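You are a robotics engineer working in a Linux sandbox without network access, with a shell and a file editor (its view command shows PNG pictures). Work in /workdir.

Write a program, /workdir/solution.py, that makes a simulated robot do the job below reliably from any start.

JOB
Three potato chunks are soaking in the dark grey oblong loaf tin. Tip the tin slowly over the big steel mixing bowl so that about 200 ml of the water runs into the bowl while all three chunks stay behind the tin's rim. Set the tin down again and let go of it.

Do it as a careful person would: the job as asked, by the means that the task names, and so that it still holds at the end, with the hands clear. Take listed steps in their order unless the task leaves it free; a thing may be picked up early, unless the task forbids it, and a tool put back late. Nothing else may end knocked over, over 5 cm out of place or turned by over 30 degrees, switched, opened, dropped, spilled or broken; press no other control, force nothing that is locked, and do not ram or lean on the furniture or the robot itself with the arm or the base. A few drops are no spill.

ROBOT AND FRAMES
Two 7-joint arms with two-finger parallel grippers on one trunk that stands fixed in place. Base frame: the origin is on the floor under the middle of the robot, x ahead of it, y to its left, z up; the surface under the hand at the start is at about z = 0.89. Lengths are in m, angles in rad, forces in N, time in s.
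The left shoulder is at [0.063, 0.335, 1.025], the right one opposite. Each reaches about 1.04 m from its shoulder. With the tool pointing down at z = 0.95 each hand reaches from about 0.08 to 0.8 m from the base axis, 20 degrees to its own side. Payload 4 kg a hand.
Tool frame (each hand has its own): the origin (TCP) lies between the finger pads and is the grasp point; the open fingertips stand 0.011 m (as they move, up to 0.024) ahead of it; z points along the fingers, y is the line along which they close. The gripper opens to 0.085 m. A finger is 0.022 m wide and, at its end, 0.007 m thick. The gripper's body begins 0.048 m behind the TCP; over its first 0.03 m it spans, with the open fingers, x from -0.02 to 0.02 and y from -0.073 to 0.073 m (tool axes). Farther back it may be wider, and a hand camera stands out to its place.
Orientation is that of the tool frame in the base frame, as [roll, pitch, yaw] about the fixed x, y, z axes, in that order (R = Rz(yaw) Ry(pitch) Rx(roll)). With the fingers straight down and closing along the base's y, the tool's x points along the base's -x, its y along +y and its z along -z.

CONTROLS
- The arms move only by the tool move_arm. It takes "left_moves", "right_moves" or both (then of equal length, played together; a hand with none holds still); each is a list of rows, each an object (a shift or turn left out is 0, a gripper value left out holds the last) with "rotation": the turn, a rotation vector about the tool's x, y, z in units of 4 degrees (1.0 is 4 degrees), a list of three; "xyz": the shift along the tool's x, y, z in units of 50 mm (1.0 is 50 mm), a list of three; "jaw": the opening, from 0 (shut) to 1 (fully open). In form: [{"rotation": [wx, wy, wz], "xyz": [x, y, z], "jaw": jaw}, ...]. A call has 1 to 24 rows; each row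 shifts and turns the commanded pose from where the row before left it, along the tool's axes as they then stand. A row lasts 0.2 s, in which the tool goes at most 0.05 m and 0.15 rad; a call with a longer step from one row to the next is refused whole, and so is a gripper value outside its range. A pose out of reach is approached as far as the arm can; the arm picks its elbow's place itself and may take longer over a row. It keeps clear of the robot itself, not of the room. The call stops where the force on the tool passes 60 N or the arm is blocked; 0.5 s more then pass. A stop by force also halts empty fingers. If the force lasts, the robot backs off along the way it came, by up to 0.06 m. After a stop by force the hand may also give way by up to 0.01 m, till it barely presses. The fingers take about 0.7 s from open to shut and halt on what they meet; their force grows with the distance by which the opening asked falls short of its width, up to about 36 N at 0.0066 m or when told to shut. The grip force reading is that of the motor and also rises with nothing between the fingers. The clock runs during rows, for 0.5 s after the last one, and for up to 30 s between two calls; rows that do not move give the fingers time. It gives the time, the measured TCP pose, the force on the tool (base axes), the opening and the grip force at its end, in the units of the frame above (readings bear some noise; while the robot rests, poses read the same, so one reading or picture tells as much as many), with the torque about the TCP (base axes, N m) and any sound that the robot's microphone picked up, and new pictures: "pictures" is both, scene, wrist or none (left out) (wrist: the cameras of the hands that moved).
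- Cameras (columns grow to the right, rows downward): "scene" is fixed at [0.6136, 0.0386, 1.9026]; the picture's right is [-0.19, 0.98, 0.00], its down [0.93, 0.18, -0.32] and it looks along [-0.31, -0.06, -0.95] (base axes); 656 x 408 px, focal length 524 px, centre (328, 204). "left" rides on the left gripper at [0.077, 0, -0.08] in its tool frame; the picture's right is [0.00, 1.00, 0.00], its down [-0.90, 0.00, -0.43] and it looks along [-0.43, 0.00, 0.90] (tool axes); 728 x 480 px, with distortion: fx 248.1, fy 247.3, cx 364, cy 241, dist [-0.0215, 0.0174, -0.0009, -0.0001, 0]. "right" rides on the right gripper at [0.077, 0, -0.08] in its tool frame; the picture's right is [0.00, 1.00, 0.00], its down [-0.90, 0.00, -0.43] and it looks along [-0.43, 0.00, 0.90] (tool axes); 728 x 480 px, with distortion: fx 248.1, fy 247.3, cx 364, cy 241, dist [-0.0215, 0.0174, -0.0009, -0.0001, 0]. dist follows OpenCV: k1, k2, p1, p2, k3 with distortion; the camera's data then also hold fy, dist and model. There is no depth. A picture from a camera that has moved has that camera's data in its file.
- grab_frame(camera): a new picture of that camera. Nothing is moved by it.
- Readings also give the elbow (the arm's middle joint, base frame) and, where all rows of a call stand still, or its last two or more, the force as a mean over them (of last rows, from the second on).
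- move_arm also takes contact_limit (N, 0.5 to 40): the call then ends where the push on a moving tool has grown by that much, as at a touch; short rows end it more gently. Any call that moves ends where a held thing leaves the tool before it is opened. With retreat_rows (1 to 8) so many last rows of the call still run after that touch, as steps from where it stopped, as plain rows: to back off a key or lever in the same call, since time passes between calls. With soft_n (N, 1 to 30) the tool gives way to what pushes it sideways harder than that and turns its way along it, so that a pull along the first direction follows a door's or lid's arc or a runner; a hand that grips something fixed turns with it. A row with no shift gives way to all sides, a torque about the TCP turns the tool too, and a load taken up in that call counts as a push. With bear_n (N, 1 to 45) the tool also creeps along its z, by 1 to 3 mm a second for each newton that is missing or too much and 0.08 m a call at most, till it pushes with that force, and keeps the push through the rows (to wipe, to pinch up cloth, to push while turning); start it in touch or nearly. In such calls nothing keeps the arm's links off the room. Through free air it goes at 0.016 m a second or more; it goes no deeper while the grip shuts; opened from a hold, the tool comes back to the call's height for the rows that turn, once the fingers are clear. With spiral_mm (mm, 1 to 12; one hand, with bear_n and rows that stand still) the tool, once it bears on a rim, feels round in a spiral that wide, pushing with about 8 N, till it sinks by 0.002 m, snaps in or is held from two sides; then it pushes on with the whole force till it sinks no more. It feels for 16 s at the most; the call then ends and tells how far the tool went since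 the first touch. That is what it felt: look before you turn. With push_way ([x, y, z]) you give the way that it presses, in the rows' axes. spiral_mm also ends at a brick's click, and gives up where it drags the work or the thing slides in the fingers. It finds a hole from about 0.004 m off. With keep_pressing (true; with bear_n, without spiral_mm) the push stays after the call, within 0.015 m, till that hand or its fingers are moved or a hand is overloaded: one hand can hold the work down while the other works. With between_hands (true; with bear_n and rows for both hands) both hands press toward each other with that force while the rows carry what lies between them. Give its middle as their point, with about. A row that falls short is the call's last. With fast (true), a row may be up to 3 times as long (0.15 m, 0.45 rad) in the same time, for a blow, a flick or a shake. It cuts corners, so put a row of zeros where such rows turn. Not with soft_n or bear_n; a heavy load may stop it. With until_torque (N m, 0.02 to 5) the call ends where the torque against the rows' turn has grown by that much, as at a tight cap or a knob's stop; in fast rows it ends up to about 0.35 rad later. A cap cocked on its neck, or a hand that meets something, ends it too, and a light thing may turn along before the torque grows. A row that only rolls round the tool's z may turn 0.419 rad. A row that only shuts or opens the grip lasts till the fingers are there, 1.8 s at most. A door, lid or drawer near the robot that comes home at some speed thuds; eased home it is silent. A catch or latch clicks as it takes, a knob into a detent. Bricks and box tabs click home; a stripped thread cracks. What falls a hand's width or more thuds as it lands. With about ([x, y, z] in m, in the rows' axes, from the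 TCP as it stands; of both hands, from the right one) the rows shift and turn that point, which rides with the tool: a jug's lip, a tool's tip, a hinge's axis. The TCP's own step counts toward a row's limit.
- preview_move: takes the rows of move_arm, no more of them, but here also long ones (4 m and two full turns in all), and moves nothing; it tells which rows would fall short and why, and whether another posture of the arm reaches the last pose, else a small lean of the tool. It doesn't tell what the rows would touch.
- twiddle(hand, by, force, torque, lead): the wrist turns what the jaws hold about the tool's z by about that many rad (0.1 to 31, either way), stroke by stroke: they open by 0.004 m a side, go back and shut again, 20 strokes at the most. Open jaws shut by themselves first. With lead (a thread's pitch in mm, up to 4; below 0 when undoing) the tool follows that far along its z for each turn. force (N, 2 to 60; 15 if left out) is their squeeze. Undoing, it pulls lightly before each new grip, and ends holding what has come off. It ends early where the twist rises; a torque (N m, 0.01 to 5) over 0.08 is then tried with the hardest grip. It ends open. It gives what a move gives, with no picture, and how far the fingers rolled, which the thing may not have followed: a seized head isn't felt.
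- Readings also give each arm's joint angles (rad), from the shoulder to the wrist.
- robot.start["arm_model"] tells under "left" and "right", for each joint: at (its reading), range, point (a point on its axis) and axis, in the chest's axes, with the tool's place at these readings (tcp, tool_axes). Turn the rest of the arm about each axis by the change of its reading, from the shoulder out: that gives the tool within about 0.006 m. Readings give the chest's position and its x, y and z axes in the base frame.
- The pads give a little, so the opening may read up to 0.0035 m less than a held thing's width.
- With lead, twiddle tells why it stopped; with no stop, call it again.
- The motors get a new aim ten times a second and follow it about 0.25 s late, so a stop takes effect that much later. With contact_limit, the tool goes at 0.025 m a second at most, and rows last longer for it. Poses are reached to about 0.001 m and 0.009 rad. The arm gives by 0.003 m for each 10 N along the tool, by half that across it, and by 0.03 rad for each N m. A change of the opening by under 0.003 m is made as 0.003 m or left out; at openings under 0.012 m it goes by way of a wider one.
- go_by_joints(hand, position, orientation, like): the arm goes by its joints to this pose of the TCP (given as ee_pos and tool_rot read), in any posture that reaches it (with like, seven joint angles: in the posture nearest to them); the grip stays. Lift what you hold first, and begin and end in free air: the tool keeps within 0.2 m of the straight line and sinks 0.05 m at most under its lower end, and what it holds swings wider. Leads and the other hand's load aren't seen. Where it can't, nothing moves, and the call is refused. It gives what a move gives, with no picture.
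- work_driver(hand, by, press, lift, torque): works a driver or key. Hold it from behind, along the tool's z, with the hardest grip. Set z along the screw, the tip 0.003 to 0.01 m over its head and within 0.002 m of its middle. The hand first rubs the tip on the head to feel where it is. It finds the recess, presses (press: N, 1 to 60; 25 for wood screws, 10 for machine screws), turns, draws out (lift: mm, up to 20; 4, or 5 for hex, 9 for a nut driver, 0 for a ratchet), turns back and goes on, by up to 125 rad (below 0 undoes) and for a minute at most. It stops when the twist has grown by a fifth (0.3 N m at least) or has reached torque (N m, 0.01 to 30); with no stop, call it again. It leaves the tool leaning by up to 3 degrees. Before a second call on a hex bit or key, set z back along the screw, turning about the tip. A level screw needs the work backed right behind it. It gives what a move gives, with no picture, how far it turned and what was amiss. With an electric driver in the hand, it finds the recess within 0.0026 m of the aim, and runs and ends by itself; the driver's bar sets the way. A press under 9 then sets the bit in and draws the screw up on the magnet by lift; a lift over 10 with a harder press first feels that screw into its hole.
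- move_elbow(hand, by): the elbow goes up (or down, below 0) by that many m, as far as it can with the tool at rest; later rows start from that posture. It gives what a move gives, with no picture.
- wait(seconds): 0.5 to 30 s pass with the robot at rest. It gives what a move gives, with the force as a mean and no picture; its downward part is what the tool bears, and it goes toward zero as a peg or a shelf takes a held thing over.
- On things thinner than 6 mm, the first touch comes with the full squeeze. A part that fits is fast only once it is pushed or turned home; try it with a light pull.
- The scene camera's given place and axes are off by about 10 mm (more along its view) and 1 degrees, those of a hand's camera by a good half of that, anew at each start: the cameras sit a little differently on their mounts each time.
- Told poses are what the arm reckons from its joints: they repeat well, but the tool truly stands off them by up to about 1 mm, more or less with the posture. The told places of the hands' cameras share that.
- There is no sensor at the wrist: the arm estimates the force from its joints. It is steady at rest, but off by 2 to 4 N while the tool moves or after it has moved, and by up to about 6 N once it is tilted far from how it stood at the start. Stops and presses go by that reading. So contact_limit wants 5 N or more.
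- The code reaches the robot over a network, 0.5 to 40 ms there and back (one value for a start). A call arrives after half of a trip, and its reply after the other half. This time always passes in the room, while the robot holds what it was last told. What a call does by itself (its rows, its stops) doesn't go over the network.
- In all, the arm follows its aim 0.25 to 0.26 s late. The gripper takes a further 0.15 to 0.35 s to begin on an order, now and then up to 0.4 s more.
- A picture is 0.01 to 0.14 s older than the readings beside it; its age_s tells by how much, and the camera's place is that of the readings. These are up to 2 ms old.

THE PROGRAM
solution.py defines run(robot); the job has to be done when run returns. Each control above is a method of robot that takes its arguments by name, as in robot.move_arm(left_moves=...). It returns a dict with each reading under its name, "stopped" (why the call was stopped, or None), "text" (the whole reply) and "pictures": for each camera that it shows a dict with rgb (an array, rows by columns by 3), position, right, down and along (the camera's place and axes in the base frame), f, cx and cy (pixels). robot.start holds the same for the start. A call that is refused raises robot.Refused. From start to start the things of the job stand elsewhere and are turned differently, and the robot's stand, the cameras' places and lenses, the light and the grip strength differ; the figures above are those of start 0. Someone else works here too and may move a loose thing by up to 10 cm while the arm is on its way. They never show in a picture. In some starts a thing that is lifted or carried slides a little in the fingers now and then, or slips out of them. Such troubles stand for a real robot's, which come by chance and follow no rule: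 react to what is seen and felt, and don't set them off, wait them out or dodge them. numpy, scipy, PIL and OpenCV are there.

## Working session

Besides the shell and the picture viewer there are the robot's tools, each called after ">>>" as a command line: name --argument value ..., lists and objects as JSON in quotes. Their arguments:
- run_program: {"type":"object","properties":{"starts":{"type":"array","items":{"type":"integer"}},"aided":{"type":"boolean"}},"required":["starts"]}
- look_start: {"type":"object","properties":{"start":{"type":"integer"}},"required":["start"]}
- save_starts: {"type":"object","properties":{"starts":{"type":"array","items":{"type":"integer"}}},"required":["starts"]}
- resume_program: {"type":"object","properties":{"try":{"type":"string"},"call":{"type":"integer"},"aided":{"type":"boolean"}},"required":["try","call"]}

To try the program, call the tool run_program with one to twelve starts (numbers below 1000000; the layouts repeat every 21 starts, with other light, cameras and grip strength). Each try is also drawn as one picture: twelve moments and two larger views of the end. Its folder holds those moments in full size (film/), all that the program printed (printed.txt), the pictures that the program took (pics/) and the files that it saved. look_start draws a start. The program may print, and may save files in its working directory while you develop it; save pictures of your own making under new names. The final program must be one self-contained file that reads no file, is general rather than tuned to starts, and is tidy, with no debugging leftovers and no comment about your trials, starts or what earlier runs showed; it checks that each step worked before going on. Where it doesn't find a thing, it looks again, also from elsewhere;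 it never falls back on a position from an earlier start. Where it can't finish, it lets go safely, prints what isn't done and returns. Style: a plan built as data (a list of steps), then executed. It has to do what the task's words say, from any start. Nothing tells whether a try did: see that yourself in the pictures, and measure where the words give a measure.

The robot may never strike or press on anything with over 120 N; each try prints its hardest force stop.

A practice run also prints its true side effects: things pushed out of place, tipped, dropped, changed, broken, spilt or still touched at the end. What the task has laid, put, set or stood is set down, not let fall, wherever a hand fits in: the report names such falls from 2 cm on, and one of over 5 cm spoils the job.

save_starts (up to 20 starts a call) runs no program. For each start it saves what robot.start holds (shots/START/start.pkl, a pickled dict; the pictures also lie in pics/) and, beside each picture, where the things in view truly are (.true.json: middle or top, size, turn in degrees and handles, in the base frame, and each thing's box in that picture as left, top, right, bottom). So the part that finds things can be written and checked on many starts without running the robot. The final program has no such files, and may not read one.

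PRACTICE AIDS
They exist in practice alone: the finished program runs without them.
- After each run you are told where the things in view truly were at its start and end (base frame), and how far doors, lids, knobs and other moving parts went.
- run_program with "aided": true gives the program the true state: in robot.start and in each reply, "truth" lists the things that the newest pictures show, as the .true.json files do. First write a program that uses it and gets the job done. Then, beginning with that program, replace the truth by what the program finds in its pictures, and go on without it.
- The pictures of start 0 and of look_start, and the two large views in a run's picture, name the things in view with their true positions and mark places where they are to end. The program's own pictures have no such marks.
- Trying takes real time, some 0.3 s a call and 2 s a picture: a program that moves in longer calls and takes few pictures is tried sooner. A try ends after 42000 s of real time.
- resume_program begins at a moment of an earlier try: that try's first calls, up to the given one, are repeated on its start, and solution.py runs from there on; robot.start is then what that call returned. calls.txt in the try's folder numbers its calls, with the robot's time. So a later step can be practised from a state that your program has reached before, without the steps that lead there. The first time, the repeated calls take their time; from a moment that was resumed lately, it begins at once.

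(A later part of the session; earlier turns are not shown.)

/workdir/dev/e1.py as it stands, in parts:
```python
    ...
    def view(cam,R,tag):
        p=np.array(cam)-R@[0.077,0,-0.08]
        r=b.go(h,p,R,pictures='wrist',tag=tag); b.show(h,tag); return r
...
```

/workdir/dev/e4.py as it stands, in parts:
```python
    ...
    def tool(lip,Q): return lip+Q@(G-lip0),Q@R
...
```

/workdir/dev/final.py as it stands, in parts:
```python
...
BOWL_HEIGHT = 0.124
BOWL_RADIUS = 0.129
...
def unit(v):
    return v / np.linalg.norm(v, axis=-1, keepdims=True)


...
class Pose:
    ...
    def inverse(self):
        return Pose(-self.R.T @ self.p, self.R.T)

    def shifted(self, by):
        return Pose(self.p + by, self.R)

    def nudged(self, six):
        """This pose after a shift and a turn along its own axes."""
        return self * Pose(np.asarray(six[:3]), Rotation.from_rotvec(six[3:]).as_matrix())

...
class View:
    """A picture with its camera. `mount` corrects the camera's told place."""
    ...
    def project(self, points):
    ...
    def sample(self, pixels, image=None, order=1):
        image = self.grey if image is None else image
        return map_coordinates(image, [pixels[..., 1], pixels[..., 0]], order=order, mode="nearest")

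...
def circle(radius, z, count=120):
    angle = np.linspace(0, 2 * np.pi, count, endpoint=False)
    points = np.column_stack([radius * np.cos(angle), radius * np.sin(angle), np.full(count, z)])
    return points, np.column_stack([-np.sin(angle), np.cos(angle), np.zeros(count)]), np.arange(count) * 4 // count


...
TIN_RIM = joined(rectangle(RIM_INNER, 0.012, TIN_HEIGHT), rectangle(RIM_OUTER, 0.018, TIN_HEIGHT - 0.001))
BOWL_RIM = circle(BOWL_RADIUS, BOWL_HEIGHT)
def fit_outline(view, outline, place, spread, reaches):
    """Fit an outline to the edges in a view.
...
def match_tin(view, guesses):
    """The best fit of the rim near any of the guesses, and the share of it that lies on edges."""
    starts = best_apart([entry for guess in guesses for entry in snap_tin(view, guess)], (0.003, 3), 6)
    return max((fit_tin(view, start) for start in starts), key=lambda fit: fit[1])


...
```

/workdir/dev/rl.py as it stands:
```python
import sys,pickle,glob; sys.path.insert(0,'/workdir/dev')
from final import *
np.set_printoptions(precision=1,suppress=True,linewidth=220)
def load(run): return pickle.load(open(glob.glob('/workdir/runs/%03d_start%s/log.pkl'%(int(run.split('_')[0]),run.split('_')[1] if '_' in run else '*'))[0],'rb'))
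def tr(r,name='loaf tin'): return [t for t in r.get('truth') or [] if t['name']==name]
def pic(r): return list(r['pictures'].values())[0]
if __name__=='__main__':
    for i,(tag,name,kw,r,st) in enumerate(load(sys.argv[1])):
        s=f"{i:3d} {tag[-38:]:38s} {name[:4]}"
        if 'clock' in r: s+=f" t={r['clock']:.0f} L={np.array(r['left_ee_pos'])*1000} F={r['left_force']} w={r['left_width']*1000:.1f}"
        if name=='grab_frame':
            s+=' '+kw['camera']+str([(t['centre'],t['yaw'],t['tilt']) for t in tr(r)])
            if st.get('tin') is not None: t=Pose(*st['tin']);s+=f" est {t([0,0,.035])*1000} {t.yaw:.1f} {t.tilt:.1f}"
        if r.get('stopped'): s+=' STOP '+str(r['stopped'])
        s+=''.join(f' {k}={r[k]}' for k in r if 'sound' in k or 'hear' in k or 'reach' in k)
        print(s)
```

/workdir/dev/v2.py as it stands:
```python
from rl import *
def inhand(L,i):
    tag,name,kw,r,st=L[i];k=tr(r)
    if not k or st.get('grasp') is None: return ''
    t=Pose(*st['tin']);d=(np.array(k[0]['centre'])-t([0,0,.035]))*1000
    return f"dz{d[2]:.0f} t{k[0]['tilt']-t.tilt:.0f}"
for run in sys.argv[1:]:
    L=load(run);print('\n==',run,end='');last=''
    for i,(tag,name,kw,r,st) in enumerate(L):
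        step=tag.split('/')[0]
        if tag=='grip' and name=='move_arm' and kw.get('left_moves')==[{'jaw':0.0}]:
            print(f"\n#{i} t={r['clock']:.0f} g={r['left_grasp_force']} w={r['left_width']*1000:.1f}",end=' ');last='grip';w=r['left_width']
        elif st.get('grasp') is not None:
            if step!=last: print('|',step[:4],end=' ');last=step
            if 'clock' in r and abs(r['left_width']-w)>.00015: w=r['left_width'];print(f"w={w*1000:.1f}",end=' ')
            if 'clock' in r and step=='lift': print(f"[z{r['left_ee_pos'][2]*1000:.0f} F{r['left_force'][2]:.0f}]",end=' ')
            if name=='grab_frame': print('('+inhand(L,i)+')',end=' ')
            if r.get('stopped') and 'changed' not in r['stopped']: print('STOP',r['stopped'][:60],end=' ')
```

```bash
cd /workdir/dev; python v2.py 11_1 11_3 11_5 11_9 2>&1 | cut -c1-260
```

```text
== 11_1
#16 t=38 g=26.9 w=6.4 | lift w=8.8 [z946 F-4] [z1096 F-10] | carr (dz-23 t4) (dz-23 t4) (dz-23 t4) | pour w=9.2 (dz-23 t2) | put_ w=9.7 (dz-23 t7) (dz-22 t6) (dz-22 t6) w=9.2 
#77 t=162 g=26.6 w=6.4 | lift [z946 F-11] [z1095 F-11] | carr (dz0 t-0) (dz-1 t-0) | pour (dz1 t-0) (dz-0 t-0) | put_ w=7.3 (dz-9 t5) 
#131 t=288 g=26.6 w=6.4 | lift [z945 F-10] w=6.8 [z1096 F-9] | carr (dz-5 t2) (dz-5 t2) | pour w=7.7 (dz-12 t-3) | put_ w=7.9 (dz-12 t4) w=7.7 
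#178 t=389 g=26.9 w=6.4 | lift [z946 F-9] [z1096 F-9] | carr (dz-0 t0) (dz-0 t-0) | pour (dz-0 t0) | put_ w=6.8 (dz-4 t2) 
#223 t=483 g=26.4 w=6.4 | lift [z946 F-10] [z1097 F-9] | carr (dz0 t-0) (dz0 t-0) | pour (dz0 t-0) | put_ w=6.8 w=7.7 (dz-12 t6) 
#268 t=578 g=26.9 w=6.4 | lift w=6.8 [z946 F-8] w=9.9 [z1096 F-6] | carr (dz-38 t30) w=10.8 (dz-31 t22) (dz-31 t22) w=9.9 (dz-38 t25) w=10.3 (dz-34 t21) (dz-34 t21) w=9.9 (dz-45 t29) w=10.3 (dz-50 t34) (dz-50 t34) (dz-49 t35) (dz-49 t35) (dz-50 t35) (dz-50 t35
== 11_3
#16 t=37 g=31.8 w=6.4 | lift w=8.7 [z946 F-2] w=9.6 [z1097 F-8] | carr (dz-23 t5) (dz-23 t8) (dz-23 t8) | pour (dz-22 t1) | put_ (dz-21 t7) w=9.3 
#64 t=132 g=32.0 w=6.4 | lift [z946 F-9] w=6.7 [z1096 F-7] | carr (dz-4 t3) (dz-3 t4) (dz-3 t-0) (dz-2 t-0) (dz-3 t-0) (dz-3 t-0) | pour (dz-3 t-0) | put_ w=7.2 (dz-5 t3) w=6.7 
#123 t=254 g=31.2 w=6.4 | lift [z945 F-10] [z1095 F-8] | carr (dz-3 t2) (dz-4 t3) w=6.7 (dz-5 t2) (dz-6 t4) (dz-5 t-0) w=7.2 (dz-8 t4) w=7.5 (dz-10 t3) (dz-10 t3) | pour (dz-10 t-0) | put_ (dz-10 t2) 
#192 t=398 g=31.4 w=6.4 | lift [z946 F-9] w=6.7 [z1096 F-9] | carr (dz-3 t1) (dz-3 t3) | pour (dz-3 t1) | put_ w=7.2 (dz-7 t4) 
#235 t=491 g=31.6 w=6.4 | lift w=9.6 [z947 F-5] w=0.0 [z1068 F1] STOP stopped in row 15 (left hand): the held thing left the tool; 
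== 11_5
#16 t=41 g=36.6 w=6.5 | lift [z946 F-9] [z1097 F-8] | carr (dz-0 t-0) (dz0 t-0) | pour (dz0 t-0) (dz0 t0) (dz-0 t0) | leve | set_ (dz0 t-0) 
#69 t=178 g=36.6 w=6.5 | lift [z946 F-8] w=10.5 [z1096 F-8] | carr (dz-29 t9) w=10.0 (dz-35 t12) (dz-35 t12) (dz-41 t16) (dz-40 t15) (dz-40 t15) (dz-41 t15) (dz-40 t15) (dz-40 t15) w=10.5 (dz-49 t18) (dz-48 t16) (dz-48 t16) | put_ (dz-38 t1) (dz-38 t1) w=10.0 
== 11_9
#16 t=38 g=32.9 w=6.4 | lift w=9.2 [z947 F-8] w=0.0 [z1031 F-2] STOP stopped in row 11 (left hand): the held thing left the tool; 
#40 t=79 g=33.3 w=6.4 | lift [z946 F-10] [z1096 F-10] | carr (dz-0 t-0) (dz0 t-0) | pour (dz-0 t0) (dz1 t-0) | put_ w=6.9 (dz-4 t7) 
#94 t=207 g=33.6 w=6.0 | lift w=6.4 [z946 F-7] [z1095 F-8] | carr (dz-0 t-0) w=6.9 (dz-5 t11) (dz-4 t3) (dz-3 t3) | pour (dz-5 t-0) | put_ (dz-3 t1) 
#151 t=331 g=33.9 w=6.0 | lift w=6.4 [z946 F-7] [z1096 F-8] | carr (dz-2 t3) (dz-3 t6) w=6.9 (dz-3 t2) (dz-3 t3) | pour (dz-3 t-0) | put_ (dz-1 t1) 
#207 t=449 g=33.5 w=6.0 | lift w=6.4 [z946 F-11] [z1096 F-9] | carr (dz-0 t-0) w=6.9 (dz-3 t6) | pour (dz-2 t0) | put_ (dz-3 t1) 
#252 t=545 g=34.4 w=6.0 | lift w=6.4 [z946 F-9] [z1096 F-10] | carr (dz-0 t-0) (dz-2 t3) | pour (dz-1 t0) | put_ w=6.9 (dz-3 t5) 
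#298 t=644 g=33.5 w=6.4 | lift [z947 F-8] w=10.3 [z1095 F-10] | carr (dz-29 t14) w=10.8 (dz-29 t16) (dz-29 t16) | pour w=11.3 w=10.8 (dz-30 t-8) | put_ w=11.3 w=11.5 (dz-27 t7) (dz-27 t7) w=11.3 w=9.9 (dz-27 t6) (dz-27 t6) w=11.3 w=11.5 w=9.9 (dz-26 t6) (dz-26
```

```bash
cd /workdir/runs; sed -n 14,24p 011_start9/calls.txt | cut -c1-330; echo; sed -n 14,22p 011_start1/calls.txt | cut -c1-330; cd ../dev; python - <<'E'
from rl import *
for run,ids in (('11_9',(16,17,18)),('11_1',(16,17,18)),('11_3',(235,236,237))):
    L=load(run)
    for i in ids:
        print(run,i,L[i][0],L[i][3]['text'][:900].replace('\n',' | '))
        print()
E
```

```text
14 36.5 s move_arm
15 36.6 s grab_frame
16 37.9 s move_arm
17 39.1 s move_arm
18 41.7 s move_arm
19 42.8 s move_arm
20 44.1 s move_arm
21 45.0 s move_arm
22 49.8 s move_arm
23 51.1 s wait
24 51.1 s grab_frame

14 36.2 s move_arm
15 36.2 s grab_frame
16 37.5 s move_arm
17 38.9 s move_arm
18 43.4 s move_arm
19 44.3 s move_arm
20 45.6 s wait
21 45.6 s grab_frame
22 50.5 s move_arm
11_9 16 grip clock: 37.9 | left_ee_pos: [0.4607, 0.2232, 0.9258] | left_tool_rot: [2.906, -0.002, -0.007] | left_force: [0.7, -0.5, 0.8] | left_mean force: [-0.65, 0.56, -1.22] | left_moment: [0.03, 0.19, -0.09] | left_width: 0.0064 | left_grasp_force: 32.9 | left_joint angles: [0.15, 0.367, 0.089, 1.857, -0.337, 0.93, 0.145] | left_elbow: [0.2111, 0.313, 1.417] | right_ee_pos: [0.4484, -0.291, 1.1719] | right_tool_rot: [2.943, -0.958, 1.735] | right_force: [-1.8, -3.1, 0.6] | right_mean force: [-1.75, -3.18, 0.65] | right_moment: [0.19, 0.0, -0.25] | right_width: 0.0851 | right_grasp_force: 0.1 | right_joint angles: [-0.192, 0.307, 0.466, 1.548, -0.944, 1.885, 2.276] | right_elbow: [0.1859, -0.3609, 1.4252] | left joints allow a turn about the tool's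 z of: [4.363, -4.014] | chest position: [-0.0002, -0.0001, 1.0248] | chest axes: [[1.0, 0.0, 0.0], [0.0, 1.0, 0.0], [0.0, 0.0, 1.0]]

11_9 17 lift/bring_to/bring clock: 39.1 | left_ee_pos: [0.4605, 0.2247, 0.947] | left_tool_rot: [2.91, 0.0, -0.009] | left_force: [-0.2, 2.0, -8.1] | left_moment: [0.45, -0.37, -0.19] | left_width: 0.0092 | left_grasp_force: 33.1 | left_joint angles: [0.154, 0.339, 0.096, 1.819, -0.314, 0.997, 0.117] | left_elbow: [0.1989, 0.3141, 1.4219] | right_ee_pos: [0.4486, -0.2909, 1.1718] | right_tool_rot: [2.943, -0.958, 1.733] | right_force: [-1.2, -3.0, -0.3] | right_moment: [0.32, -0.01, -0.14] | right_width: 0.0851 | right_grasp_force: 0.0 | right_joint angles: [-0.192, 0.307, 0.466, 1.548, -0.944, 1.885, 2.276] | right_elbow: [0.1859, -0.3609, 1.4252] | left joints allow a turn about the tool's z of: [4.363, -4.014] | chest position: [-0.0001, -0.0001, 1.0248] | chest axes: [[1.0, 0.0, -0.0001], [0.0, 1.0, 0.0], [0.0001, 0.0, 1.0]]

11_9 18 lift/bring_to/bring clock: 41.7 | left_ee_pos: [0.46, 0.2234, 1.031] | left_tool_rot: [2.899, -0.005, -0.008] | left_force: [0.1, 0.8, -1.7] | left_moment: [-0.11, -0.17, 0.03] | left_width: 0.0 | left_grasp_force: 27.6 | left_joint angles: [0.157, 0.244, 0.099, 1.656, -0.281, 1.237, 0.042] | left_elbow: [0.1621, 0.3191, 1.433] | right_ee_pos: [0.4484, -0.2909, 1.1719] | right_tool_rot: [2.942, -0.958, 1.735] | right_force: [-1.3, -2.4, -0.2] | right_moment: [0.22, -0.01, -0.15] | right_width: 0.0851 | right_grasp_force: 0.0 | right_joint angles: [-0.192, 0.307, 0.466, 1.548, -0.942, 1.885, 2.276] | right_elbow: [0.1859, -0.3609, 1.4252] | left joints allow a turn about the tool's z of: [3.142, -3.316] | chest position: [-0.0002, -0.0001, 1.0248] | chest axes: [[1.0, 0.0, 0.0], [0.0, 1.0, 0.0], [0.0, 0.0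, 1.0]] | stopped in row 11 (left hand): the held thing left the tool; the commanded pose is now the measured one

11_1 16 grip clock: 37.5 | left_ee_pos: [0.4594, 0.2234, 0.926] | left_tool_rot: [2.906, -0.004, 0.012] | left_force: [0.6, -0.6, -0.6] | left_mean force: [0.89, 0.15, -0.12] | left_moment: [0.18, -0.22, 0.17] | left_width: 0.0064 | left_grasp_force: 26.9 | left_joint angles: [0.225, 0.363, 0.188, 1.868, -0.377, 0.935, 0.168] | left_elbow: [0.2079, 0.302, 1.418] | right_ee_pos: [0.4529, -0.2424, 1.1708] | right_tool_rot: [2.941, -0.951, 1.735] | right_force: [-0.7, -1.7, -1.9] | right_mean force: [-0.67, -1.66, -1.93] | right_moment: [0.43, -0.52, 0.12] | right_width: 0.0851 | right_grasp_force: 0.1 | right_joint angles: [-0.155, 0.255, 0.349, 1.604, -0.949, 1.754, 2.189] | right_elbow: [0.166, -0.3519, 1.4309] | left joints allow a turn about the tool's z of: [4.363, -4.014] | chest position: [0.0, -0.0, 1.0246] | chest axes: [[1.0, 0.0, 0.0], [0.0, 1.0, 0.0], [0.0, 0.0, 1.0]]

11_1 17 lift/bring_to/bring clock: 38.9 | left_ee_pos: [0.4607, 0.225, 0.9465] | left_tool_rot: [2.903, -0.003, 0.018] | left_force: [0.3, 3.1, -3.7] | left_moment: [-0.24, -0.39, 0.1] | left_width: 0.0088 | left_grasp_force: 17.0 | left_joint angles: [0.225, 0.333, 0.195, 1.831, -0.361, 0.995, 0.141] | left_elbow: [0.1969, 0.304, 1.4221] | right_ee_pos: [0.453, -0.2423, 1.1709] | right_tool_rot: [2.943, -0.951, 1.735] | right_force: [-0.6, -2.1, -1.6] | right_moment: [0.42, -0.47, 0.14] | right_width: 0.0851 | right_grasp_force: 0.1 | right_joint angles: [-0.155, 0.255, 0.349, 1.604, -0.949, 1.754, 2.189] | right_elbow: [0.166, -0.3519, 1.4309] | left joints allow a turn about the tool's z of: [4.363, -4.014] | chest position: [0.0001, 0.0001, 1.0246] | chest axes: [[1.0, 0.0, -0.0001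], [0.0, 1.0, -0.0001], [0.0001, 0.0001, 1.0]]

11_1 18 lift/bring_to/bring clock: 43.4 | left_ee_pos: [0.4582, 0.2219, 1.0962] | left_tool_rot: [2.908, -0.004, 0.014] | left_force: [1.5, -0.8, -10.2] | left_moment: [0.64, 0.0, -0.08] | left_width: 0.0088 | left_grasp_force: 27.3 | left_joint angles: [0.246, 0.202, 0.199, 1.497, -0.276, 1.431, -0.028] | left_elbow: [0.1449, 0.3149, 1.4369] | right_ee_pos: [0.4531, -0.2423, 1.1708] | right_tool_rot: [2.943, -0.951, 1.733] | right_force: [-0.1, -2.1, -1.3] | right_moment: [0.36, -0.4, 0.22] | right_width: 0.0851 | right_grasp_force: 0.1 | right_joint angles: [-0.155, 0.255, 0.349, 1.604, -0.949, 1.754, 2.189] | right_elbow: [0.166, -0.3519, 1.4309] | left joints allow a turn about the tool's z of: [3.142, -3.142] | chest position: [0.0001, 0.0001, 1.0246] | chest axes: [[1.0, 0.0, -0.0002], [0.0, 1.0, -0.0001], [0.0002, 0.0001, 1.0]]

11_3 235 grip clock: 490.9 | left_ee_pos: [0.4003, 0.2737, 0.9264] | left_tool_rot: [2.906, 0.001, 0.016] | left_force: [-1.5, -2.5, 1.1] | left_mean force: [-1.42, -1.76, 1.24] | left_moment: [0.25, -0.26, 0.19] | left_width: 0.0064 | left_grasp_force: 31.6 | left_joint angles: [-2.475, -0.393, -2.124, 2.018, -0.637, 1.089, 0.667] | left_elbow: [0.181, 0.216, 1.412] | right_ee_pos: [0.4123, -0.2202, 1.1742] | right_tool_rot: [2.944, -0.953, 1.733] | right_force: [-4.1, -0.1, -2.6] | right_mean force: [-4.05, -0.08, -2.53] | right_moment: [0.4, -0.54, -0.47] | right_width: 0.0853 | right_grasp_force: 0.1 | right_joint angles: [-0.091, 0.145, 0.375, 1.73, -0.927, 1.712, 2.18] | right_elbow: [0.1219, -0.3409, 1.4409] | left joints allow a turn about the tool's z of: [2.618, -4.363] | chest position: [0.0, -0.0002, 1.0248] | chest axes: [[1.0, 0.0, 0.0], [0.0, 1.0, 0.0001], [0.0, -0.0001, 1.0]]

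11_3 236 lift/bring_to/bring clock: 492.1 | left_ee_pos: [0.3999, 0.2743, 0.9466] | left_tool_rot: [2.91, 0.004, 0.021] | left_force: [-3.0, -1.4, -4.8] | left_moment: [0.54, -0.37, 0.21] | left_width: 0.0096 | left_grasp_force: 30.3 | left_joint angles: [-2.431, -0.358, -2.086, 1.981, -0.592, 1.134, 0.606] | left_elbow: [0.1661, 0.2189, 1.4169] | right_ee_pos: [0.4124, -0.2201, 1.1741] | right_tool_rot: [2.944, -0.953, 1.733] | right_force: [-4.1, 0.2, -2.5] | right_moment: [0.4, -0.54, -0.47] | right_width: 0.0853 | right_grasp_force: 0.0 | right_joint angles: [-0.091, 0.145, 0.375, 1.73, -0.927, 1.712, 2.18] | right_elbow: [0.1219, -0.3409, 1.4409] | left joints allow a turn about the tool's z of: [2.618, -4.363] | chest position: [0.0001, -0.0001, 1.0248] | chest axes: [[1.0, 0.0, -0.0001], [0.0, 1.0, 0.0], [0.0001, 0.0, 1.0]]

11_3 237 lift/bring_to/bring clock: 495.5 | left_ee_pos: [0.4008, 0.2738, 1.0683] | left_tool_rot: [2.899, -0.002, 0.016] | left_force: [-1.4, -1.2, 0.8] | left_moment: [0.14, -0.07, 0.11] | left_width: 0.0 | left_grasp_force: 26.6 | left_joint angles: [-2.306, -0.187, -2.016, 1.709, -0.407, 1.431, 0.346] | left_elbow: [0.105, 0.258, 1.4369] | right_ee_pos: [0.4124, -0.2201, 1.1742] | right_tool_rot: [2.944, -0.953, 1.733] | right_force: [-3.8, 0.2, -1.4] | right_moment: [0.13, -0.49, -0.54] | right_width: 0.0853 | right_grasp_force: 0.1 | right_joint angles: [-0.091, 0.145, 0.375, 1.73, -0.927, 1.712, 2.18] | right_elbow: [0.1219, -0.3409, 1.4409] | left joints allow a turn about the tool's z of: [2.793, -4.014] | chest position: [0.0, -0.0001, 1.0248] | chest axes: [[1.0, 0.0, 0.0], [0.0, 1.0, 0.0], [0.0, 0.0, 1.0]] | stopped in row 15 (left hand): the held thing left the tool; the commanded pose is now the measured one
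```

```bash
cd /workdir/dev; cat ih.py; cat u5.py; cat mont.py; python - <<'E'
from rl import *
for run in ('9_4','8_3','10_3','10_0'):
    L=load(run)
    print(run,[(i,tag[-20:]) for i,(tag,name,kw,r,st) in enumerate(L) if name=='grab_frame' and kw['camera']=='left' and st.get('grasp') is not None])
E
```

```text
from rl import *
L=load(sys.argv[1]);ims=[]
for i,(tag,name,kw,r,st) in enumerate(L):
    if name=='grab_frame' and kw['camera']=='left' and ('track' in tag or (tag=='grip' and L[i-1][3]['left_ee_pos'][2]<0.96)):
        im=(255*(pic(r)['rgb'][:,:,::-1]/255.)**0.8).astype(np.uint8).copy()
        cv2.putText(im,f'{i} {tag}',(305,16),0,0.5,(0,255,255),1);ims.append(im[:440,300:])
while len(ims)%4: ims.append(ims[0]*0)
cv2.imwrite('/workdir/dev/m.png',np.vstack([np.hstack(ims[i:i+4]) for i in range(0,len(ims),4)]))
from rl import *
import time
def held_views(run):
    L=load(run)
    for i,(tag,name,kw,r,st) in enumerate(L):
        if name=='grab_frame' and kw['camera']=='right' and st.get('tin') is not None and ('pour' in tag or 'confirm' in tag or (tag=='carry' and st['tin'][0][1]<0.05)):
            yield i,tag,View(pic(r)),Pose(*st['tin']),tr(r)
if __name__=='__main__':
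  ims=[]
  for run in sys.argv[1:]:
    for i,tag,v,t,k in held_views(run):
        t0=time.time()
        p,sh=match_tin(v,[t.nudged([0,0,0,0,a,0]) for a in np.radians(np.arange(-10,10.1,1))])
        d=t.inverse()*p
        print(run,i,tag,f'{time.time()-t0:.1f}s sh {sh:.2f}','d',(p([0,0,.07])-t([0,0,.07]))*1000,Rotation.from_matrix(d.R).as_rotvec(degrees=True),f'tilt est {t.tilt:.1f} fit {p.tilt:.1f} true',k and k[0]['tilt'],flush=True)
        im=cv2.resize(v.rgb[:,:,::-1],None,fx=2,fy=2,interpolation=cv2.INTER_CUBIC)
        for q in v.project(p(TIN_RIM[0]))[::3]: cv2.circle(im,tuple(np.rint(q*2+.5).astype(int)),1,(0,0,255),-1)
        cv2.putText(im,f'{run}:{i}',(570,20),0,.6,(0,255,255));cv2.imwrite(f'/tmp/h_{run}_{i}.png',im[:440,560:1280])
import sys,cv2,numpy as np
# usage: mont.py out cols scale gamma files...
out,cols,sc,g=sys.argv[1],int(sys.argv[2]),float(sys.argv[3]),float(sys.argv[4])
ims=[]
for f in sys.argv[5:]:
    crop=None
    if '@' in f: f,c=f.split('@'); crop=list(map(int,c.split(',')))
    im=cv2.imread(f)
    if crop: im=im[crop[1]:crop[3],crop[0]:crop[2]]
    im=(255*(im/255.)**g).astype(np.uint8)
    im=cv2.resize(im,None,fx=sc,fy=sc,interpolation=cv2.INTER_CUBIC if sc>1 else cv2.INTER_AREA)
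    cv2.putText(im,f.split('/')[-1][:-4],(3,16),0,0.55,(0,255,255),1)
    ims.append(im)
H=max(i.shape[0] for i in ims);W=max(i.shape[1] for i in ims)
ims=[cv2.copyMakeBorder(i,0,H-i.shape[0],0,W-i.shape[1],0) for i in ims]
while len(ims)%cols: ims.append(ims[0]*0)
cv2.imwrite(out,np.vstack([np.hstack(ims[i:i+cols]) for i in range(0,len(ims),cols)]))
9_4 [(19, 'grip/track_tin'), (22, 'lift/track_tin'), (25, 'lift/track_tin'), (30, 'carry/track_tin'), (34, 'pour/track_tin'), (40, 'pour/track_tin'), (45, 'pour/track_tin'), (52, 'level/track_tin'), (57, 'set_down/track_tin'), (61, 'set_down/track_tin')]
8_3 []
10_3 [(19, 'grip/track_tin'), (22, 'lift/track_tin'), (25, 'lift/track_tin'), (37, 'level/track_tin'), (41, 'set_down/track_tin'), (45, 'set_down/track_tin'), (49, 'p/set_down/track_tin'), (53, 'p/set_down/track_tin')]
10_0 [(19, 'grip/track_tin'), (22, 'lift/track_tin'), (25, 'lift/track_tin'), (35, 'level/track_tin'), (39, 'set_down/track_tin'), (43, 'set_down/track_tin')]
```

```bash
cd /workdir/dev; python - <<'E'
from rl import *
L=load('10_3');ims=[]
for i in (19,25,37,41):
    tag,name,kw,r,st=L[i]
    v=View(pic(r),st['mount']);im=(255*(v.rgb[:,:,::-1]/255.)**0.8).astype(np.uint8).copy()
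    t=Pose(*st['tin'])
    for q in v.project(t(TIN_RIM[0]))[::2]: cv2.circle(im,tuple(np.rint(q).astype(int)),1,(0,0,255),-1)
    cv2.putText(im,f'{i} {tag}',(5,16),0,0.5,(0,255,255),1);ims.append(im)
cv2.imwrite('m.png',np.vstack([np.hstack(ims[:2]),np.hstack(ims[2:])]))
E
```

```text
(no output)
```

View /workdir/dev/m.png

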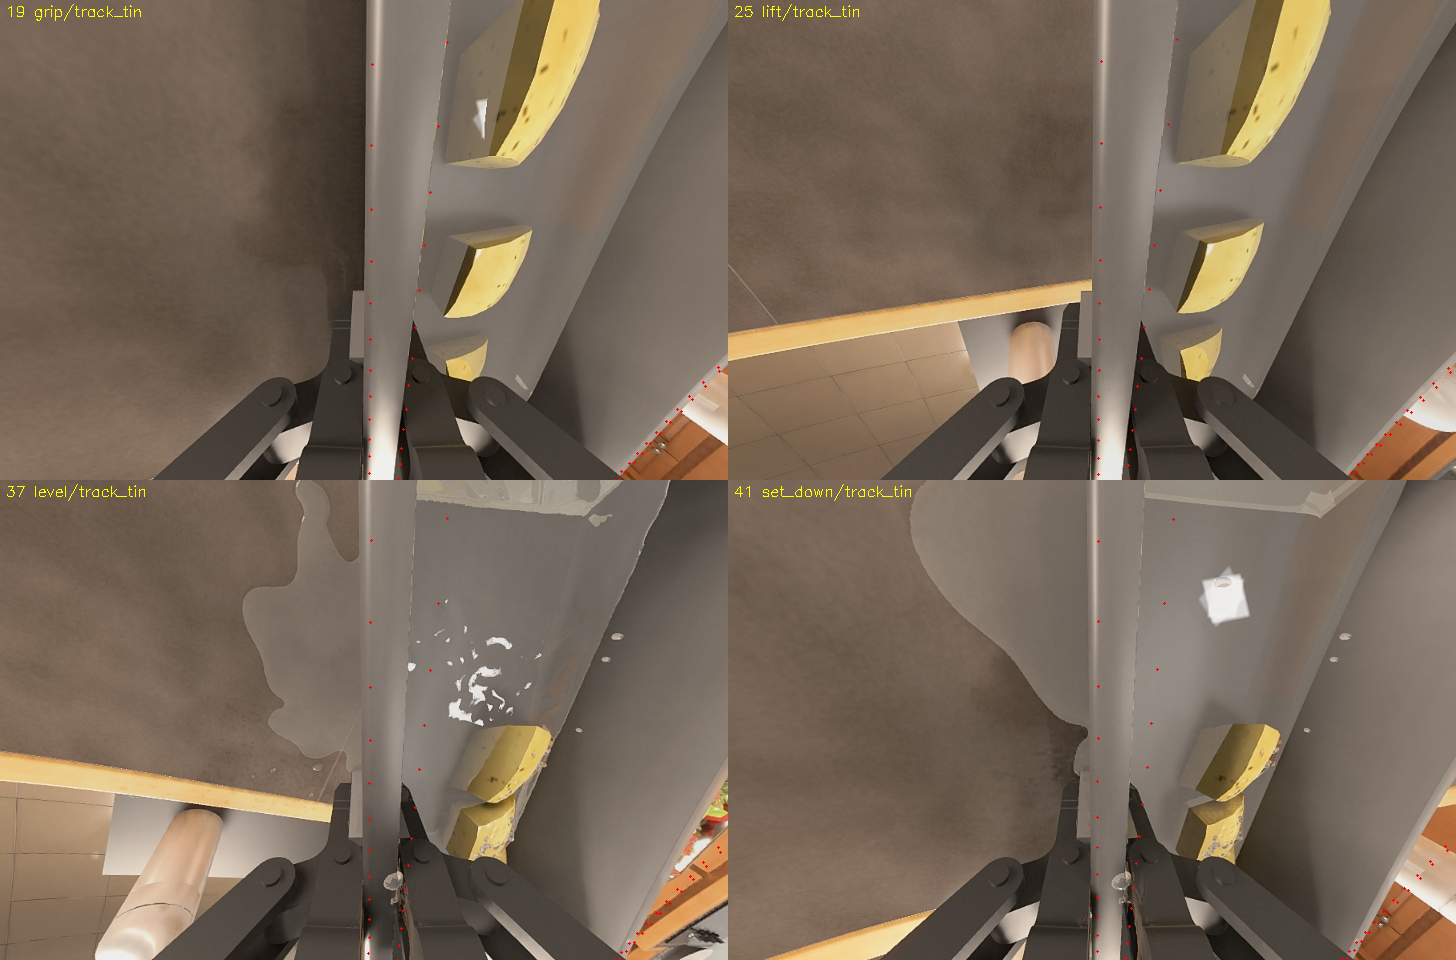

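```bash
cd /workdir/dev; cat > w1.py <<'E'
from rl import *
import time
from multiprocessing import Pool
def full(view,tool,grasp):
    gs=[tool.nudged([0,0,0,r,s,0])*grasp for s in np.radians(np.arange(-12,12.1,1)) for r in np.radians([0])]
    tin,share=match_tin(view,gs)
    for _ in range(2):
        x,hits=fit_outline(view,TIN_RIM,tin.nudged,np.array([.006,.006,.006,.05,.05,.05]),(2.5,2));tin=tin.nudged(x)
    sides=[hits[TIN_RIM[2]==s].mean() for s in range(4)]
    return tin,0.75*np.mean(sides)+0.25*min(sides),share
def job(a):
    run,i,tag,p,hand,g0,w,k=a
    tin,sh,sh0=full(View(p),hand,g0)
    t=hand*g0;d=t.inverse()*tin
    dp=(tin([0,0,.035])-np.array(k[0]['centre']))*1000 if k else 0
    tz=(np.array(k[0]['centre'])-t([0,0,.035]))*1000 if k else 0
    return f"{run}:{i:<3d} {tag[:5]} w{w*1000:.1f} sh {sh0:.2f} {sh:.2f} rot {Rotation.from_matrix(d.R).as_rotvec(degrees=True)} tilt nom {t.tilt:.1f} fit {tin.tilt:.1f} true {k and k[0]['tilt']} off {dp} truesink {tz[2] if k else 0:.0f}"
def items(run):
    L=load(run);hand=g0=None
    for i,(tag,name,kw,r,st) in enumerate(L):
        if 'clock' in r: hand=Pose(np.array(r['left_ee_pos']),Rotation.from_euler('xyz',r['left_tool_rot']).as_matrix());w=r['left_width']
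        if st.get('grasp') is None: g0=None
        elif g0 is None: g0=Pose(*st['grasp'])
        if name=='grab_frame' and kw['camera']=='right' and g0 is not None and 'track_tin' in tag and w<.0082:
            yield run,i,tag,pic(r),hand,g0,w,tr(r)
if __name__=='__main__':
    with Pool(8) as P:
        for run in sys.argv[1:]:
            for s in P.map(job,list(items(run))): print(s)
E
nproc; time python w1.py 11_3 11_9 11_1 | cut -c1-150
```

```text
2
11_3:72  carry w6.7 sh 0.77 0.77 rot [ 0.4  4.1 -0.7] tilt nom 0.1 fit 4.2 true 4 off [  5.8   8.8 -10.9] truesink -4
11_3:81  carry w6.7 sh 0.80 0.80 rot [ 0.3  4.2 -0.8] tilt nom 4.1 fit 0.4 true 0 off [  5.    9.  -10.7] truesink -4
11_3:89  carry w6.7 sh 0.81 0.81 rot [ 0.4  4.2 -0.9] tilt nom 4.2 fit 0.3 true 0 off [  5.7   8.5 -10.4] truesink -5
11_3:94  pour/ w6.7 sh 0.69 0.68 rot [ 0.1  3.5 -1.1] tilt nom 20.3 fit 16.8 true 16 off [ 5.6  9.  -9.6] truesink -4
11_3:101 put_b w7.2 sh 0.68 0.67 rot [ 0.5  7.  -1.1] tilt nom 3.9 fit 3.2 true 3 off [ 3.2  4.  -7.8] truesink -7
11_3:131 carry w6.4 sh 0.81 0.82 rot [ 0.1  3.  -0.7] tilt nom 0.4 fit 2.9 true 3 off [  5.3   8.6 -10. ] truesink -3
11_3:140 carry w6.7 sh 0.80 0.78 rot [ 0.8  6.7 -1.4] tilt nom 2.7 fit 4.0 true 4 off [  5.2   9.6 -11.1] truesink -7
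11_3:149 carry w7.2 sh 0.84 0.85 rot [ 1.3 10.4 -1.9] tilt nom 6.5 fit 4.1 true 4 off [  5.2   9.1 -11.3] truesink -11
11_3:158 carry w7.5 sh 0.66 0.66 rot [ 0.3 12.6 -2.9] tilt nom 10.3 fit 2.4 true 3 off [-1.5  1.8 -6.9] truesink -14
11_3:164 pour/ w7.5 sh 0.72 0.72 rot [ 1.9 13.  -2.4] tilt nom 28.6 fit 16.3 true 16 off [  5.7  10.1 -11.8] truesink -15
11_3:171 put_b w7.5 sh 0.70 0.70 rot [-0.3 13.2 -2.8] tilt nom 12.8 fit 0.6 true 2 off [ 4.5  2.9 -8.7] truesink -15
11_3:200 carry w6.7 sh 0.81 0.78 rot [ 0.3  2.8 -0.5] tilt nom 0.3 fit 2.8 true 3 off [  4.4   8.4 -10.5] truesink -3
11_3:206 pour/ w6.7 sh 0.66 0.64 rot [ 0.7  2.3 -0.8] tilt nom 19.0 fit 17.0 true 17 off [  5.3  10.2 -11.7] truesink -4
11_3:213 put_b w7.2 sh 0.85 0.88 rot [ 1.3  7.4 -1. ] tilt nom 2.9 fit 4.7 true 4 off [  5.4   8.6 -11. ] truesink -8
11_9:49  carry w6.4 sh 0.79 0.79 rot [-0.1  0.   0.5] tilt nom 0.3 fit 0.3 true 0 off [-1.4  0.5 -9.3] truesink 0
11_9:54  pour/ w6.4 sh 0.78 0.76 rot [ 0.4 -0.3  0.4] tilt nom 15.8 fit 16.2 true 16 off [-0.6  2.2 -9.2] truesink -0
11_9:63  pour/ w6.4 sh 0.83 0.83 rot [ 0.4 -0.3  0.4] tilt nom 20.2 fit 20.6 true 20 off [ -0.9   1.6 -10.3] truesink 1
11_9:72  put_b w6.9 sh 0.73 0.71 rot [ 1.5  7.4 -0.2] tilt nom 0.4 fit 7.3 true 7 off [-2.7  1.4 -9.1] truesink -4
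11_9:103 carry w6.9 sh 0.61 0.62 rot [-0.5 11.  -0.7] tilt nom 0.3 fit 11.1 true 11 off [-1.8 -3.3 -6. ] truesink -5
11_9:115 carry w6.9 sh 0.78 0.78 rot [ 0.2 13.7 -1.7] tilt nom 10.8 fit 2.9 true 3 off [-1.8 -0.1 -8.3] truesink -7
11_9:121 pour/ w6.9 sh 0.82 0.82 rot [ 0.8 13.2 -2.2] tilt nom 34.3 fit 21.5 true 21 off [-0.7  2.5 -9.4] truesink -10
11_9:130 put_b w6.9 sh 0.81 0.79 rot [ 1.6 14.  -1.7] tilt nom 13.5 fit 1.6 true 1 off [-1.9  0.6 -8.5] truesink -8
11_9:160 carry w6.4 sh 0.71 0.70 rot [ 0.1  6.1 -0.4] tilt nom 0.3 fit 6.3 true 6 off [-1.8 -0.4 -8.3] truesink -3
11_9:171 carry w6.9 sh 0.77 0.76 rot [ 0.1  8.3 -0.9] tilt nom 5.7 fit 2.6 true 3 off [-1.3  0.1 -8.3] truesink -4
11_9:177 pour/ w6.9 sh 0.83 0.83 rot [ 0.7  7.9 -1.3] tilt nom 28.9 fit 21.3 true 21 off [ -0.5   1.9 -10. ] truesink -6
11_9:186 put_b w6.9 sh 0.77 0.76 rot [ 1.5  8.5 -1. ] tilt nom 7.6 fit 1.8 true 1 off [-2.4  1.  -8.8] truesink -5
11_9:216 carry w6.9 sh 0.70 0.70 rot [ 0.2  6.6 -0.2] tilt nom 0.2 fit 6.6 true 6 off [-1.6 -0.1 -8.6] truesink -3
11_9:222 pour/ w6.9 sh 0.86 0.86 rot [ 0.7  6.2 -0.7] tilt nom 27.0 fit 21.2 true 21 off [-0.7  1.4 -9.5] truesink -5
11_9:231 put_b w6.9 sh 0.82 0.77 rot [ 1.5  7.2 -0.6] tilt nom 6.1 fit 1.6 true 1 off [-2.6  0.4 -7.9] truesink -5
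11_9:261 carry w6.4 sh 0.74 0.74 rot [-0.3  3.4  0.3] tilt nom 0.3 fit 3.4 true 3 off [-2.2 -0.5 -7.8] truesink -2
11_9:267 pour/ w6.4 sh 0.83 0.83 rot [ 0.5  3.  -0.2] tilt nom 24.0 fit 21.2 true 21 off [-1.1  1.6 -9.6] truesink -2
11_9:276 put_b w6.9 sh 0.76 0.72 rot [ 1.6  9.2 -0.6] tilt nom 2.5 fit 6.9 true 6 off [-3.   1.4 -9. ] truesink -5
11_1:86  carry w6.4 sh 0.72 0.72 rot [-0.4  0.7 -0.2] tilt nom 0.1 fit 0.9 true 0 off [-3.5  3.6 -2.3] truesink -0
11_1:91  pour/ w6.4 sh 0.68 0.68 rot [ 0.7  0.  -0.3] tilt nom 15.3 fit 15.4 true 15 off [-3.3  7.9 -4.6] truesink 1
11_1:100 pour/ w6.4 sh 0.70 0.63 rot [-1.1  1.8  0.2] tilt nom 20.2 fit 18.2 true 20 off [-3.1  3.9 -2.6] truesink -0
11_1:109 put_b w7.3 sh 0.67 0.67 rot [-0.1  5.  -1.2] tilt nom 0.1 fit 5.0 true 5 off [-10.5 -11.2   3.9] truesink -9
11_1:140 carry w6.8 sh 0.69 0.69 rot [ 0.3  2.9 -0.4] tilt nom 0.1 fit 3.0 true 2 off [-3.9  5.1 -2.9] truesink -5
11_1:146 pour/ w7.7 sh 0.71 0.74 rot [ 2.6  6.3 -1.4] tilt nom 23.9 fit 18.8 true 18 off [-2.9  7.9 -4.7] truesink -13
11_1:156 put_b w7.9 sh 0.64 0.64 rot [ 0.4  8.8 -1.6] tilt nom 5.7 fit 3.2 true 4 off [-10.5 -11.    4.1] truesink -14
11_1:187 carry w6.4 sh 0.75 0.75 rot [-0.2  0.7  0.1] tilt nom 0.3 fit 1.0 true 0 off [-4.   4.1 -2.2] truesink -0
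11_1:192 pour/ w6.4 sh 0.65 0.68 rot [-0.6  1.3  0.4] tilt nom 21.0 fit 19.5 true 21 off [-4.   6.  -3.3] truesink 0
11_1:201 put_b w6.8 sh 0.64 0.64 rot [-1.4  1.  -1.5] tilt nom 0.1 fit 1.8 true 2 off [-9.8 -7.6  0.9] truesink -4
11_1:232 carry w6.4 sh 0.73 0.73 rot [-0.5  0.6  0.2] tilt nom 0.1 fit 0.7 true 0 off [-4.5  4.7 -2. ] truesink 0
11_1:237 pour/ w6.4 sh 0.64 0.64 rot [ 1. -0.  0.] tilt nom 21.0 fit 21.3 true 21 off [-3.5  7.7 -4.3] truesink 0
11_1:246 put_b w7.7 sh 0.63 0.60 rot [ 0.2  5.1 -1.5] tilt nom 0.2 fit 5.2 true 6 off [-10.7  -8.8   2.7] truesink -12
real	0m13.030s
user	0m24.622s
sys	0m0.409s
```

```bash
cd /workdir/dev; cat > w2.py <<'E'
from rl import *
from multiprocessing import Pool
def near(v,b):
    x,hits=fit_outline(v,BOWL_RIM,b.shifted,np.array([.003,.003,.001]),(3,2))
    return hits.mean(),np.linalg.norm(x[:2])*1000
def job(a):
    run,i,tag,p,b,k=a
    v=View(p);s,d=near(v,b)
    null=[max(near(v,b.shifted(r*np.array([np.cos(a),np.sin(a),0])))[0] for a in np.arange(6)*1.05) for r in (.015,.03,.08)]
    return f"{run}:{i:<3d} {tag[:5]} sh {s:.2f} d {d:.1f} null {np.array(null)*100} true {(np.array(k[0]['centre'])-b.p)[:2]*1000 if k else ''}"
def items(run):
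    L=load(run)
    for i,(tag,name,kw,r,st) in enumerate(L):
        if name=='grab_frame' and kw['camera']=='right' and 'track_tin' in tag and 'set_down' not in tag:
            yield run,i,tag,pic(r),Pose(*st['bowl']),[t for t in r.get('truth') or [] if 'bowl' in t['name'] and 'mix' in t['name']]
if __name__=='__main__':
    with Pool(2) as P:
        for run in sys.argv[1:]:
            it=list(items(run))
            for s in P.map(job,it[::max(1,len(it)//7)]): print(s)
E
time python w2.py 11_1 11_3 11_5 11_8 11_9 11_10 | cut -c1-150
```

```text
11_1:24  carry sh 0.65 d 0.6 null [40.8 31.7 34.2] true [ 3.2 -4.9]
11_1:34  pour/ sh 0.66 d 0.9 null [40.8 31.7 30.8] true [ 3.2 -4.9]
11_1:91  pour/ sh 0.67 d 0.6 null [43.3 34.2 38.3] true [ 3.3 -4.8]
11_1:140 carry sh 0.67 d 0.4 null [40.8 39.2 34.2] true [ 3.3 -4.8]
11_1:187 carry sh 0.67 d 0.4 null [40.8 35.8 33.3] true [ 3.3 -4.8]
11_1:232 carry sh 0.68 d 0.4 null [43.3 37.5 40.8] true [ 3.3 -4.8]
11_1:277 carry sh 0.33 d 2.1 null [51.7 34.2 38.3] true [  0.2 -18.8]
11_1:292 carry sh 0.40 d 1.4 null [48.3 32.5 40. ] true [ -7.2 -13.7]
11_1:307 carry sh 0.35 d 2.0 null [38.3 32.5 34.2] true [ -3.6 -97.6]
11_1:325 carry sh 0.25 d 1.3 null [36.7 32.5 49.2] true [-40.  -75.8]
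11_3:24  carry sh 0.68 d 0.4 null [35.  29.2 29.2] true [-5.7 -9. ]
11_3:35  pour/ sh 0.65 d 0.8 null [31.7 36.7 30.8] true [-5.7 -9. ]
11_3:81  carry sh 0.62 d 0.5 null [35.  30.  36.7] true [-5.5 -8.9]
11_3:94  pour/ sh 0.65 d 0.7 null [40.  28.3 35. ] true [-5.4 -8.9]
11_3:140 carry sh 0.63 d 0.5 null [35.8 32.5 33.3] true [-5.3 -8.9]
11_3:158 carry sh 0.72 d 0.9 null [30.8 35.  31.7] true [-5.4 -9.1]
11_3:200 carry sh 0.66 d 0.5 null [35.  29.2 34.2] true [-5.3 -8.7]
11_5:24  carry sh 0.73 d 0.4 null [39.2 30.  32.5] true [-1.1  6.1]
11_5:28  pour/ sh 0.70 d 0.5 null [35.  30.  33.3] true [-1.1  6.1]
11_5:36  pour/ sh 0.70 d 0.5 null [38.3 35.8 36.7] true [-1.1  6.1]
11_5:43  pour/ sh 0.66 d 0.4 null [37.5 38.3 34.2] true [-1.1  6.1]
11_5:77  carry sh 0.38 d 1.4 null [44.2 36.7 31.7] true [-2.1 19.1]
11_5:81  carry sh 0.31 d 0.6 null [38.3 35.  32.5] true [-2.1 19.1]
11_5:91  carry sh 0.39 d 1.0 null [42.5 32.5 30. ] true [ 3.  23.4]
11_5:95  carry sh 0.43 d 2.5 null [32.5 43.3 34.2] true [ 3.  23.4]
11_5:105 carry sh 0.38 d 1.5 null [42.5 42.5 33.3] true [ 4.5 18.2]
11_5:109 carry sh 0.42 d 1.0 null [37.5 45.  34.2] true [ 4.5 18.2]
11_5:119 carry sh 0.33 d 2.7 null [29.2 27.5 29.2] true [ 12.2 -85.1]
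11_5:123 carry sh 0.24 d 3.1 null [34.2 30.8 32.5] true [ 12.2 -85.1]
11_8:24  carry sh 0.57 d 0.3 null [37.5 28.3 27.5] true [ 0.7 -0.8]
11_8:40  carry sh 0.59 d 0.8 null [35.  26.7 30.8] true [ 0.9 -1. ]
11_8:53  pour/ sh 0.65 d 0.6 null [35.8 32.5 35. ] true [ 0.9 -1. ]
11_8:98  carry sh 0.63 d 0.7 null [44.2 32.5 32.5] true [ 0.6 -0.8]
11_8:140 carry sh 0.60 d 0.7 null [36.7 30.  34.2] true [ 0.8 -0.7]
11_8:182 carry sh 0.62 d 0.8 null [40.  33.3 28.3] true [ 0.8 -0.5]
11_8:224 carry sh 0.59 d 0.6 null [34.2 30.  32.5] true [ 0.9 -0.6]
11_8:266 carry sh 0.62 d 0.6 null [37.5 30.  27.5] true [ 0.9 -0.8]
11_8:282 carry sh 0.62 d 0.8 null [39.2 28.3 30.8] true [ 1.  -0.7]
11_9:49  carry sh 0.67 d 0.1 null [43.3 28.3 30.8] true [0.1 0.5]
11_9:63  pour/ sh 0.67 d 0.5 null [36.7 35.  30.8] true [0.1 0.5]
11_9:115 carry sh 0.71 d 0.5 null [39.2 34.2 37.5] true [0.1 0.2]
11_9:160 carry sh 0.63 d 0.3 null [38.3 35.  31.7] true [0.1 0.3]
11_9:177 pour/ sh 0.66 d 0.6 null [40.  34.2 27.5] true [-0.   0.3]
11_9:222 pour/ sh 0.62 d 0.8 null [37.5 40.8 35. ] true [0.4 0.2]
11_9:267 pour/ sh 0.63 d 0.7 null [37.5 40.  33.3] true [0.4 0.3]
11_9:311 carry sh 0.62 d 0.7 null [41.7 37.5 34.2] true [0.2 0.1]
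11_10:24  carry sh 0.65 d 0.1 null [40.8 36.7 28.3] true [-0.  10.6]
11_10:36  pour/ sh 0.68 d 0.4 null [37.5 35.  33.3] true [-0.  10.6]
11_10:77  pour/ sh 0.77 d 0.4 null [42.5 43.3 29.2] true [-0.2 10.5]
11_10:119 pour/ sh 0.72 d 0.5 null [42.5 38.3 34.2] true [-0.1 10.2]
11_10:160 pour/ sh 0.77 d 0.4 null [43.3 41.7 34.2] true [-0.3 10.5]
11_10:202 pour/ sh 0.80 d 0.5 null [41.7 40.8 32.5] true [-0.3 10.5]
11_10:244 pour/ sh 0.77 d 0.4 null [39.2 36.7 35.8] true [-0.3 10.5]
11_10:288 carry sh 0.72 d 0.2 null [43.3 44.2 30.8] true [-0.3 10.4]
real	0m11.242s
user	0m19.429s
sys	0m0.390s
```

```bash
cd /workdir/dev; cat > w3.py <<'E'
from rl import *
def rim_look(view,bowl):
    band=np.stack([circle(BOWL_RADIUS+o,BOWL_HEIGHT)[0] for o in np.linspace(-.012,.012,25)],axis=1)
    return unit(np.diff(np.log(view.sample(view.project(bowl(band)))+10),axis=1)+1e-9)
for run in sys.argv[1:]:
    L=load(run);out=[];nul=[]
    for i,(tag,name,kw,r,st) in enumerate(L):
        if name=='grab_frame' and kw['camera']=='right':
            if 'watch' in tag: ref=View(pic(r));k0=[t for t in r.get('truth') or [] if 'bowl' in t['name'] and 'mix' in t['name']]
            if 'track_tin' in tag:
                b=Pose(*st['bowl']);v=View(pic(r))
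                k=[t for t in r.get('truth') or [] if 'bowl' in t['name'] and 'mix' in t['name']]
                a=rim_look(ref,b)
                s=((a*rim_look(v,b)).sum(axis=1)>.8).mean()
                mv=np.linalg.norm(np.array(k[0]['centre'])-k0[0]['centre'])*1000 if k and k0 else -1
                out.append(f'{s*100:.0f}'+(f'(mv{mv:.0f})' if mv>2 else ''))
                nul.append([max(((a*rim_look(v,b.shifted(r*np.array([np.cos(t),np.sin(t),0])))).sum(axis=1)>.8).mean() for t in np.arange(8)*.8) for r in (.003,.006,.012,.03,.08)])
    print(run,' '.join(out),'null',np.max(nul,axis=0)*100)
E
time python w3.py 11_1 11_3 11_5 11_8 11_9 11_10
```

```text
11_1 44 27 25 98 97 97 57 40 36 97 52 22 98 57 34 98 57 39 98 12(mv14) 0(mv14) 16(mv13) 6(mv13) 12(mv93) 0(mv93) 12(mv84) 1(mv84) 6(mv84) 8(mv84) 1(mv84) 10(mv84) 1(mv84) null [54.2 21.7 10.8  5.   5. ]
11_3 54 25 29 96 57 57 54 30 97 52 56 48 42 22 96 57 35 97 null [32.5 15.   7.5  4.2  2.5]
11_5 47 28 16 17 99 5(mv13) 2(mv13) 7(mv20) 2(mv20) 4(mv15) 0(mv15) 4(mv92) 0(mv92) 4(mv96) 1(mv96) 5(mv96) 0(mv96) 7(mv96) 0(mv96) null [35.8 17.5  9.2  4.2  5.8]
11_8 51 48 46 42 31 97 49 50 31 98 50 32 98 52 30 96 49 31 98 51 51 45 49 98 null [36.7 17.5 12.5  7.5  4.2]
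11_9 60 46 39 98 55 54 36 98 55 57 44 98 52 37 97 57 42 98 48 27 25 92 69 95 72 95 69 null [59.2 20.8 12.5  4.2  3.3]
11_10 47 38 31 93 50 36 100 51 37 100 52 36 100 50 35 100 50 31 27 96 52 31 95 null [26.7 14.2  7.5  3.3  1.7]
real	0m8.844s
user	0m8.501s
sys	0m0.344s
```

```bash
cd /workdir/dev; python - <<'E'
from rl import *
ims=[]
for run,ids in (('11_5',(3,24,36,43)),):
    L=load(run)
    print([(i,t[0]) for i,t in enumerate(L[:50]) if t[1]=='grab_frame'])
    for i in ids:
        tag,name,kw,r,st=L[i]
        if name!='grab_frame': continue
        v=View(pic(r));im=v.rgb[:,:,::-1].copy();b=Pose(*L[43][4]['bowl'])
        for q in v.project(b(BOWL_RIM[0]))[::2]: cv2.circle(im,tuple(np.rint(q).astype(int)),1,(0,0,255),-1)
        cv2.putText(im,f'{i} {tag}',(5,16),0,0.5,(0,255,255),1);ims.append(im)
while len(ims)<4: ims.append(ims[0]*0)
cv2.imwrite('m.png',np.vstack([np.hstack(ims[:2]),np.hstack(ims[2:])]))
E
```

```text
[(3, 'watch'), (6, 'gauge/inspect_tin'), (9, 'gauge/inspect_tin'), (10, 'grip'), (12, 'grip/tin_stayed'), (15, 'grip/tin_stayed'), (21, 'carry/watch'), (24, 'carry/track_tin'), (28, 'pour/hold_back/track_tin'), (36, 'pour/hold_back/track_tin'), (43, 'pour/hold_back/track_tin')]
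```

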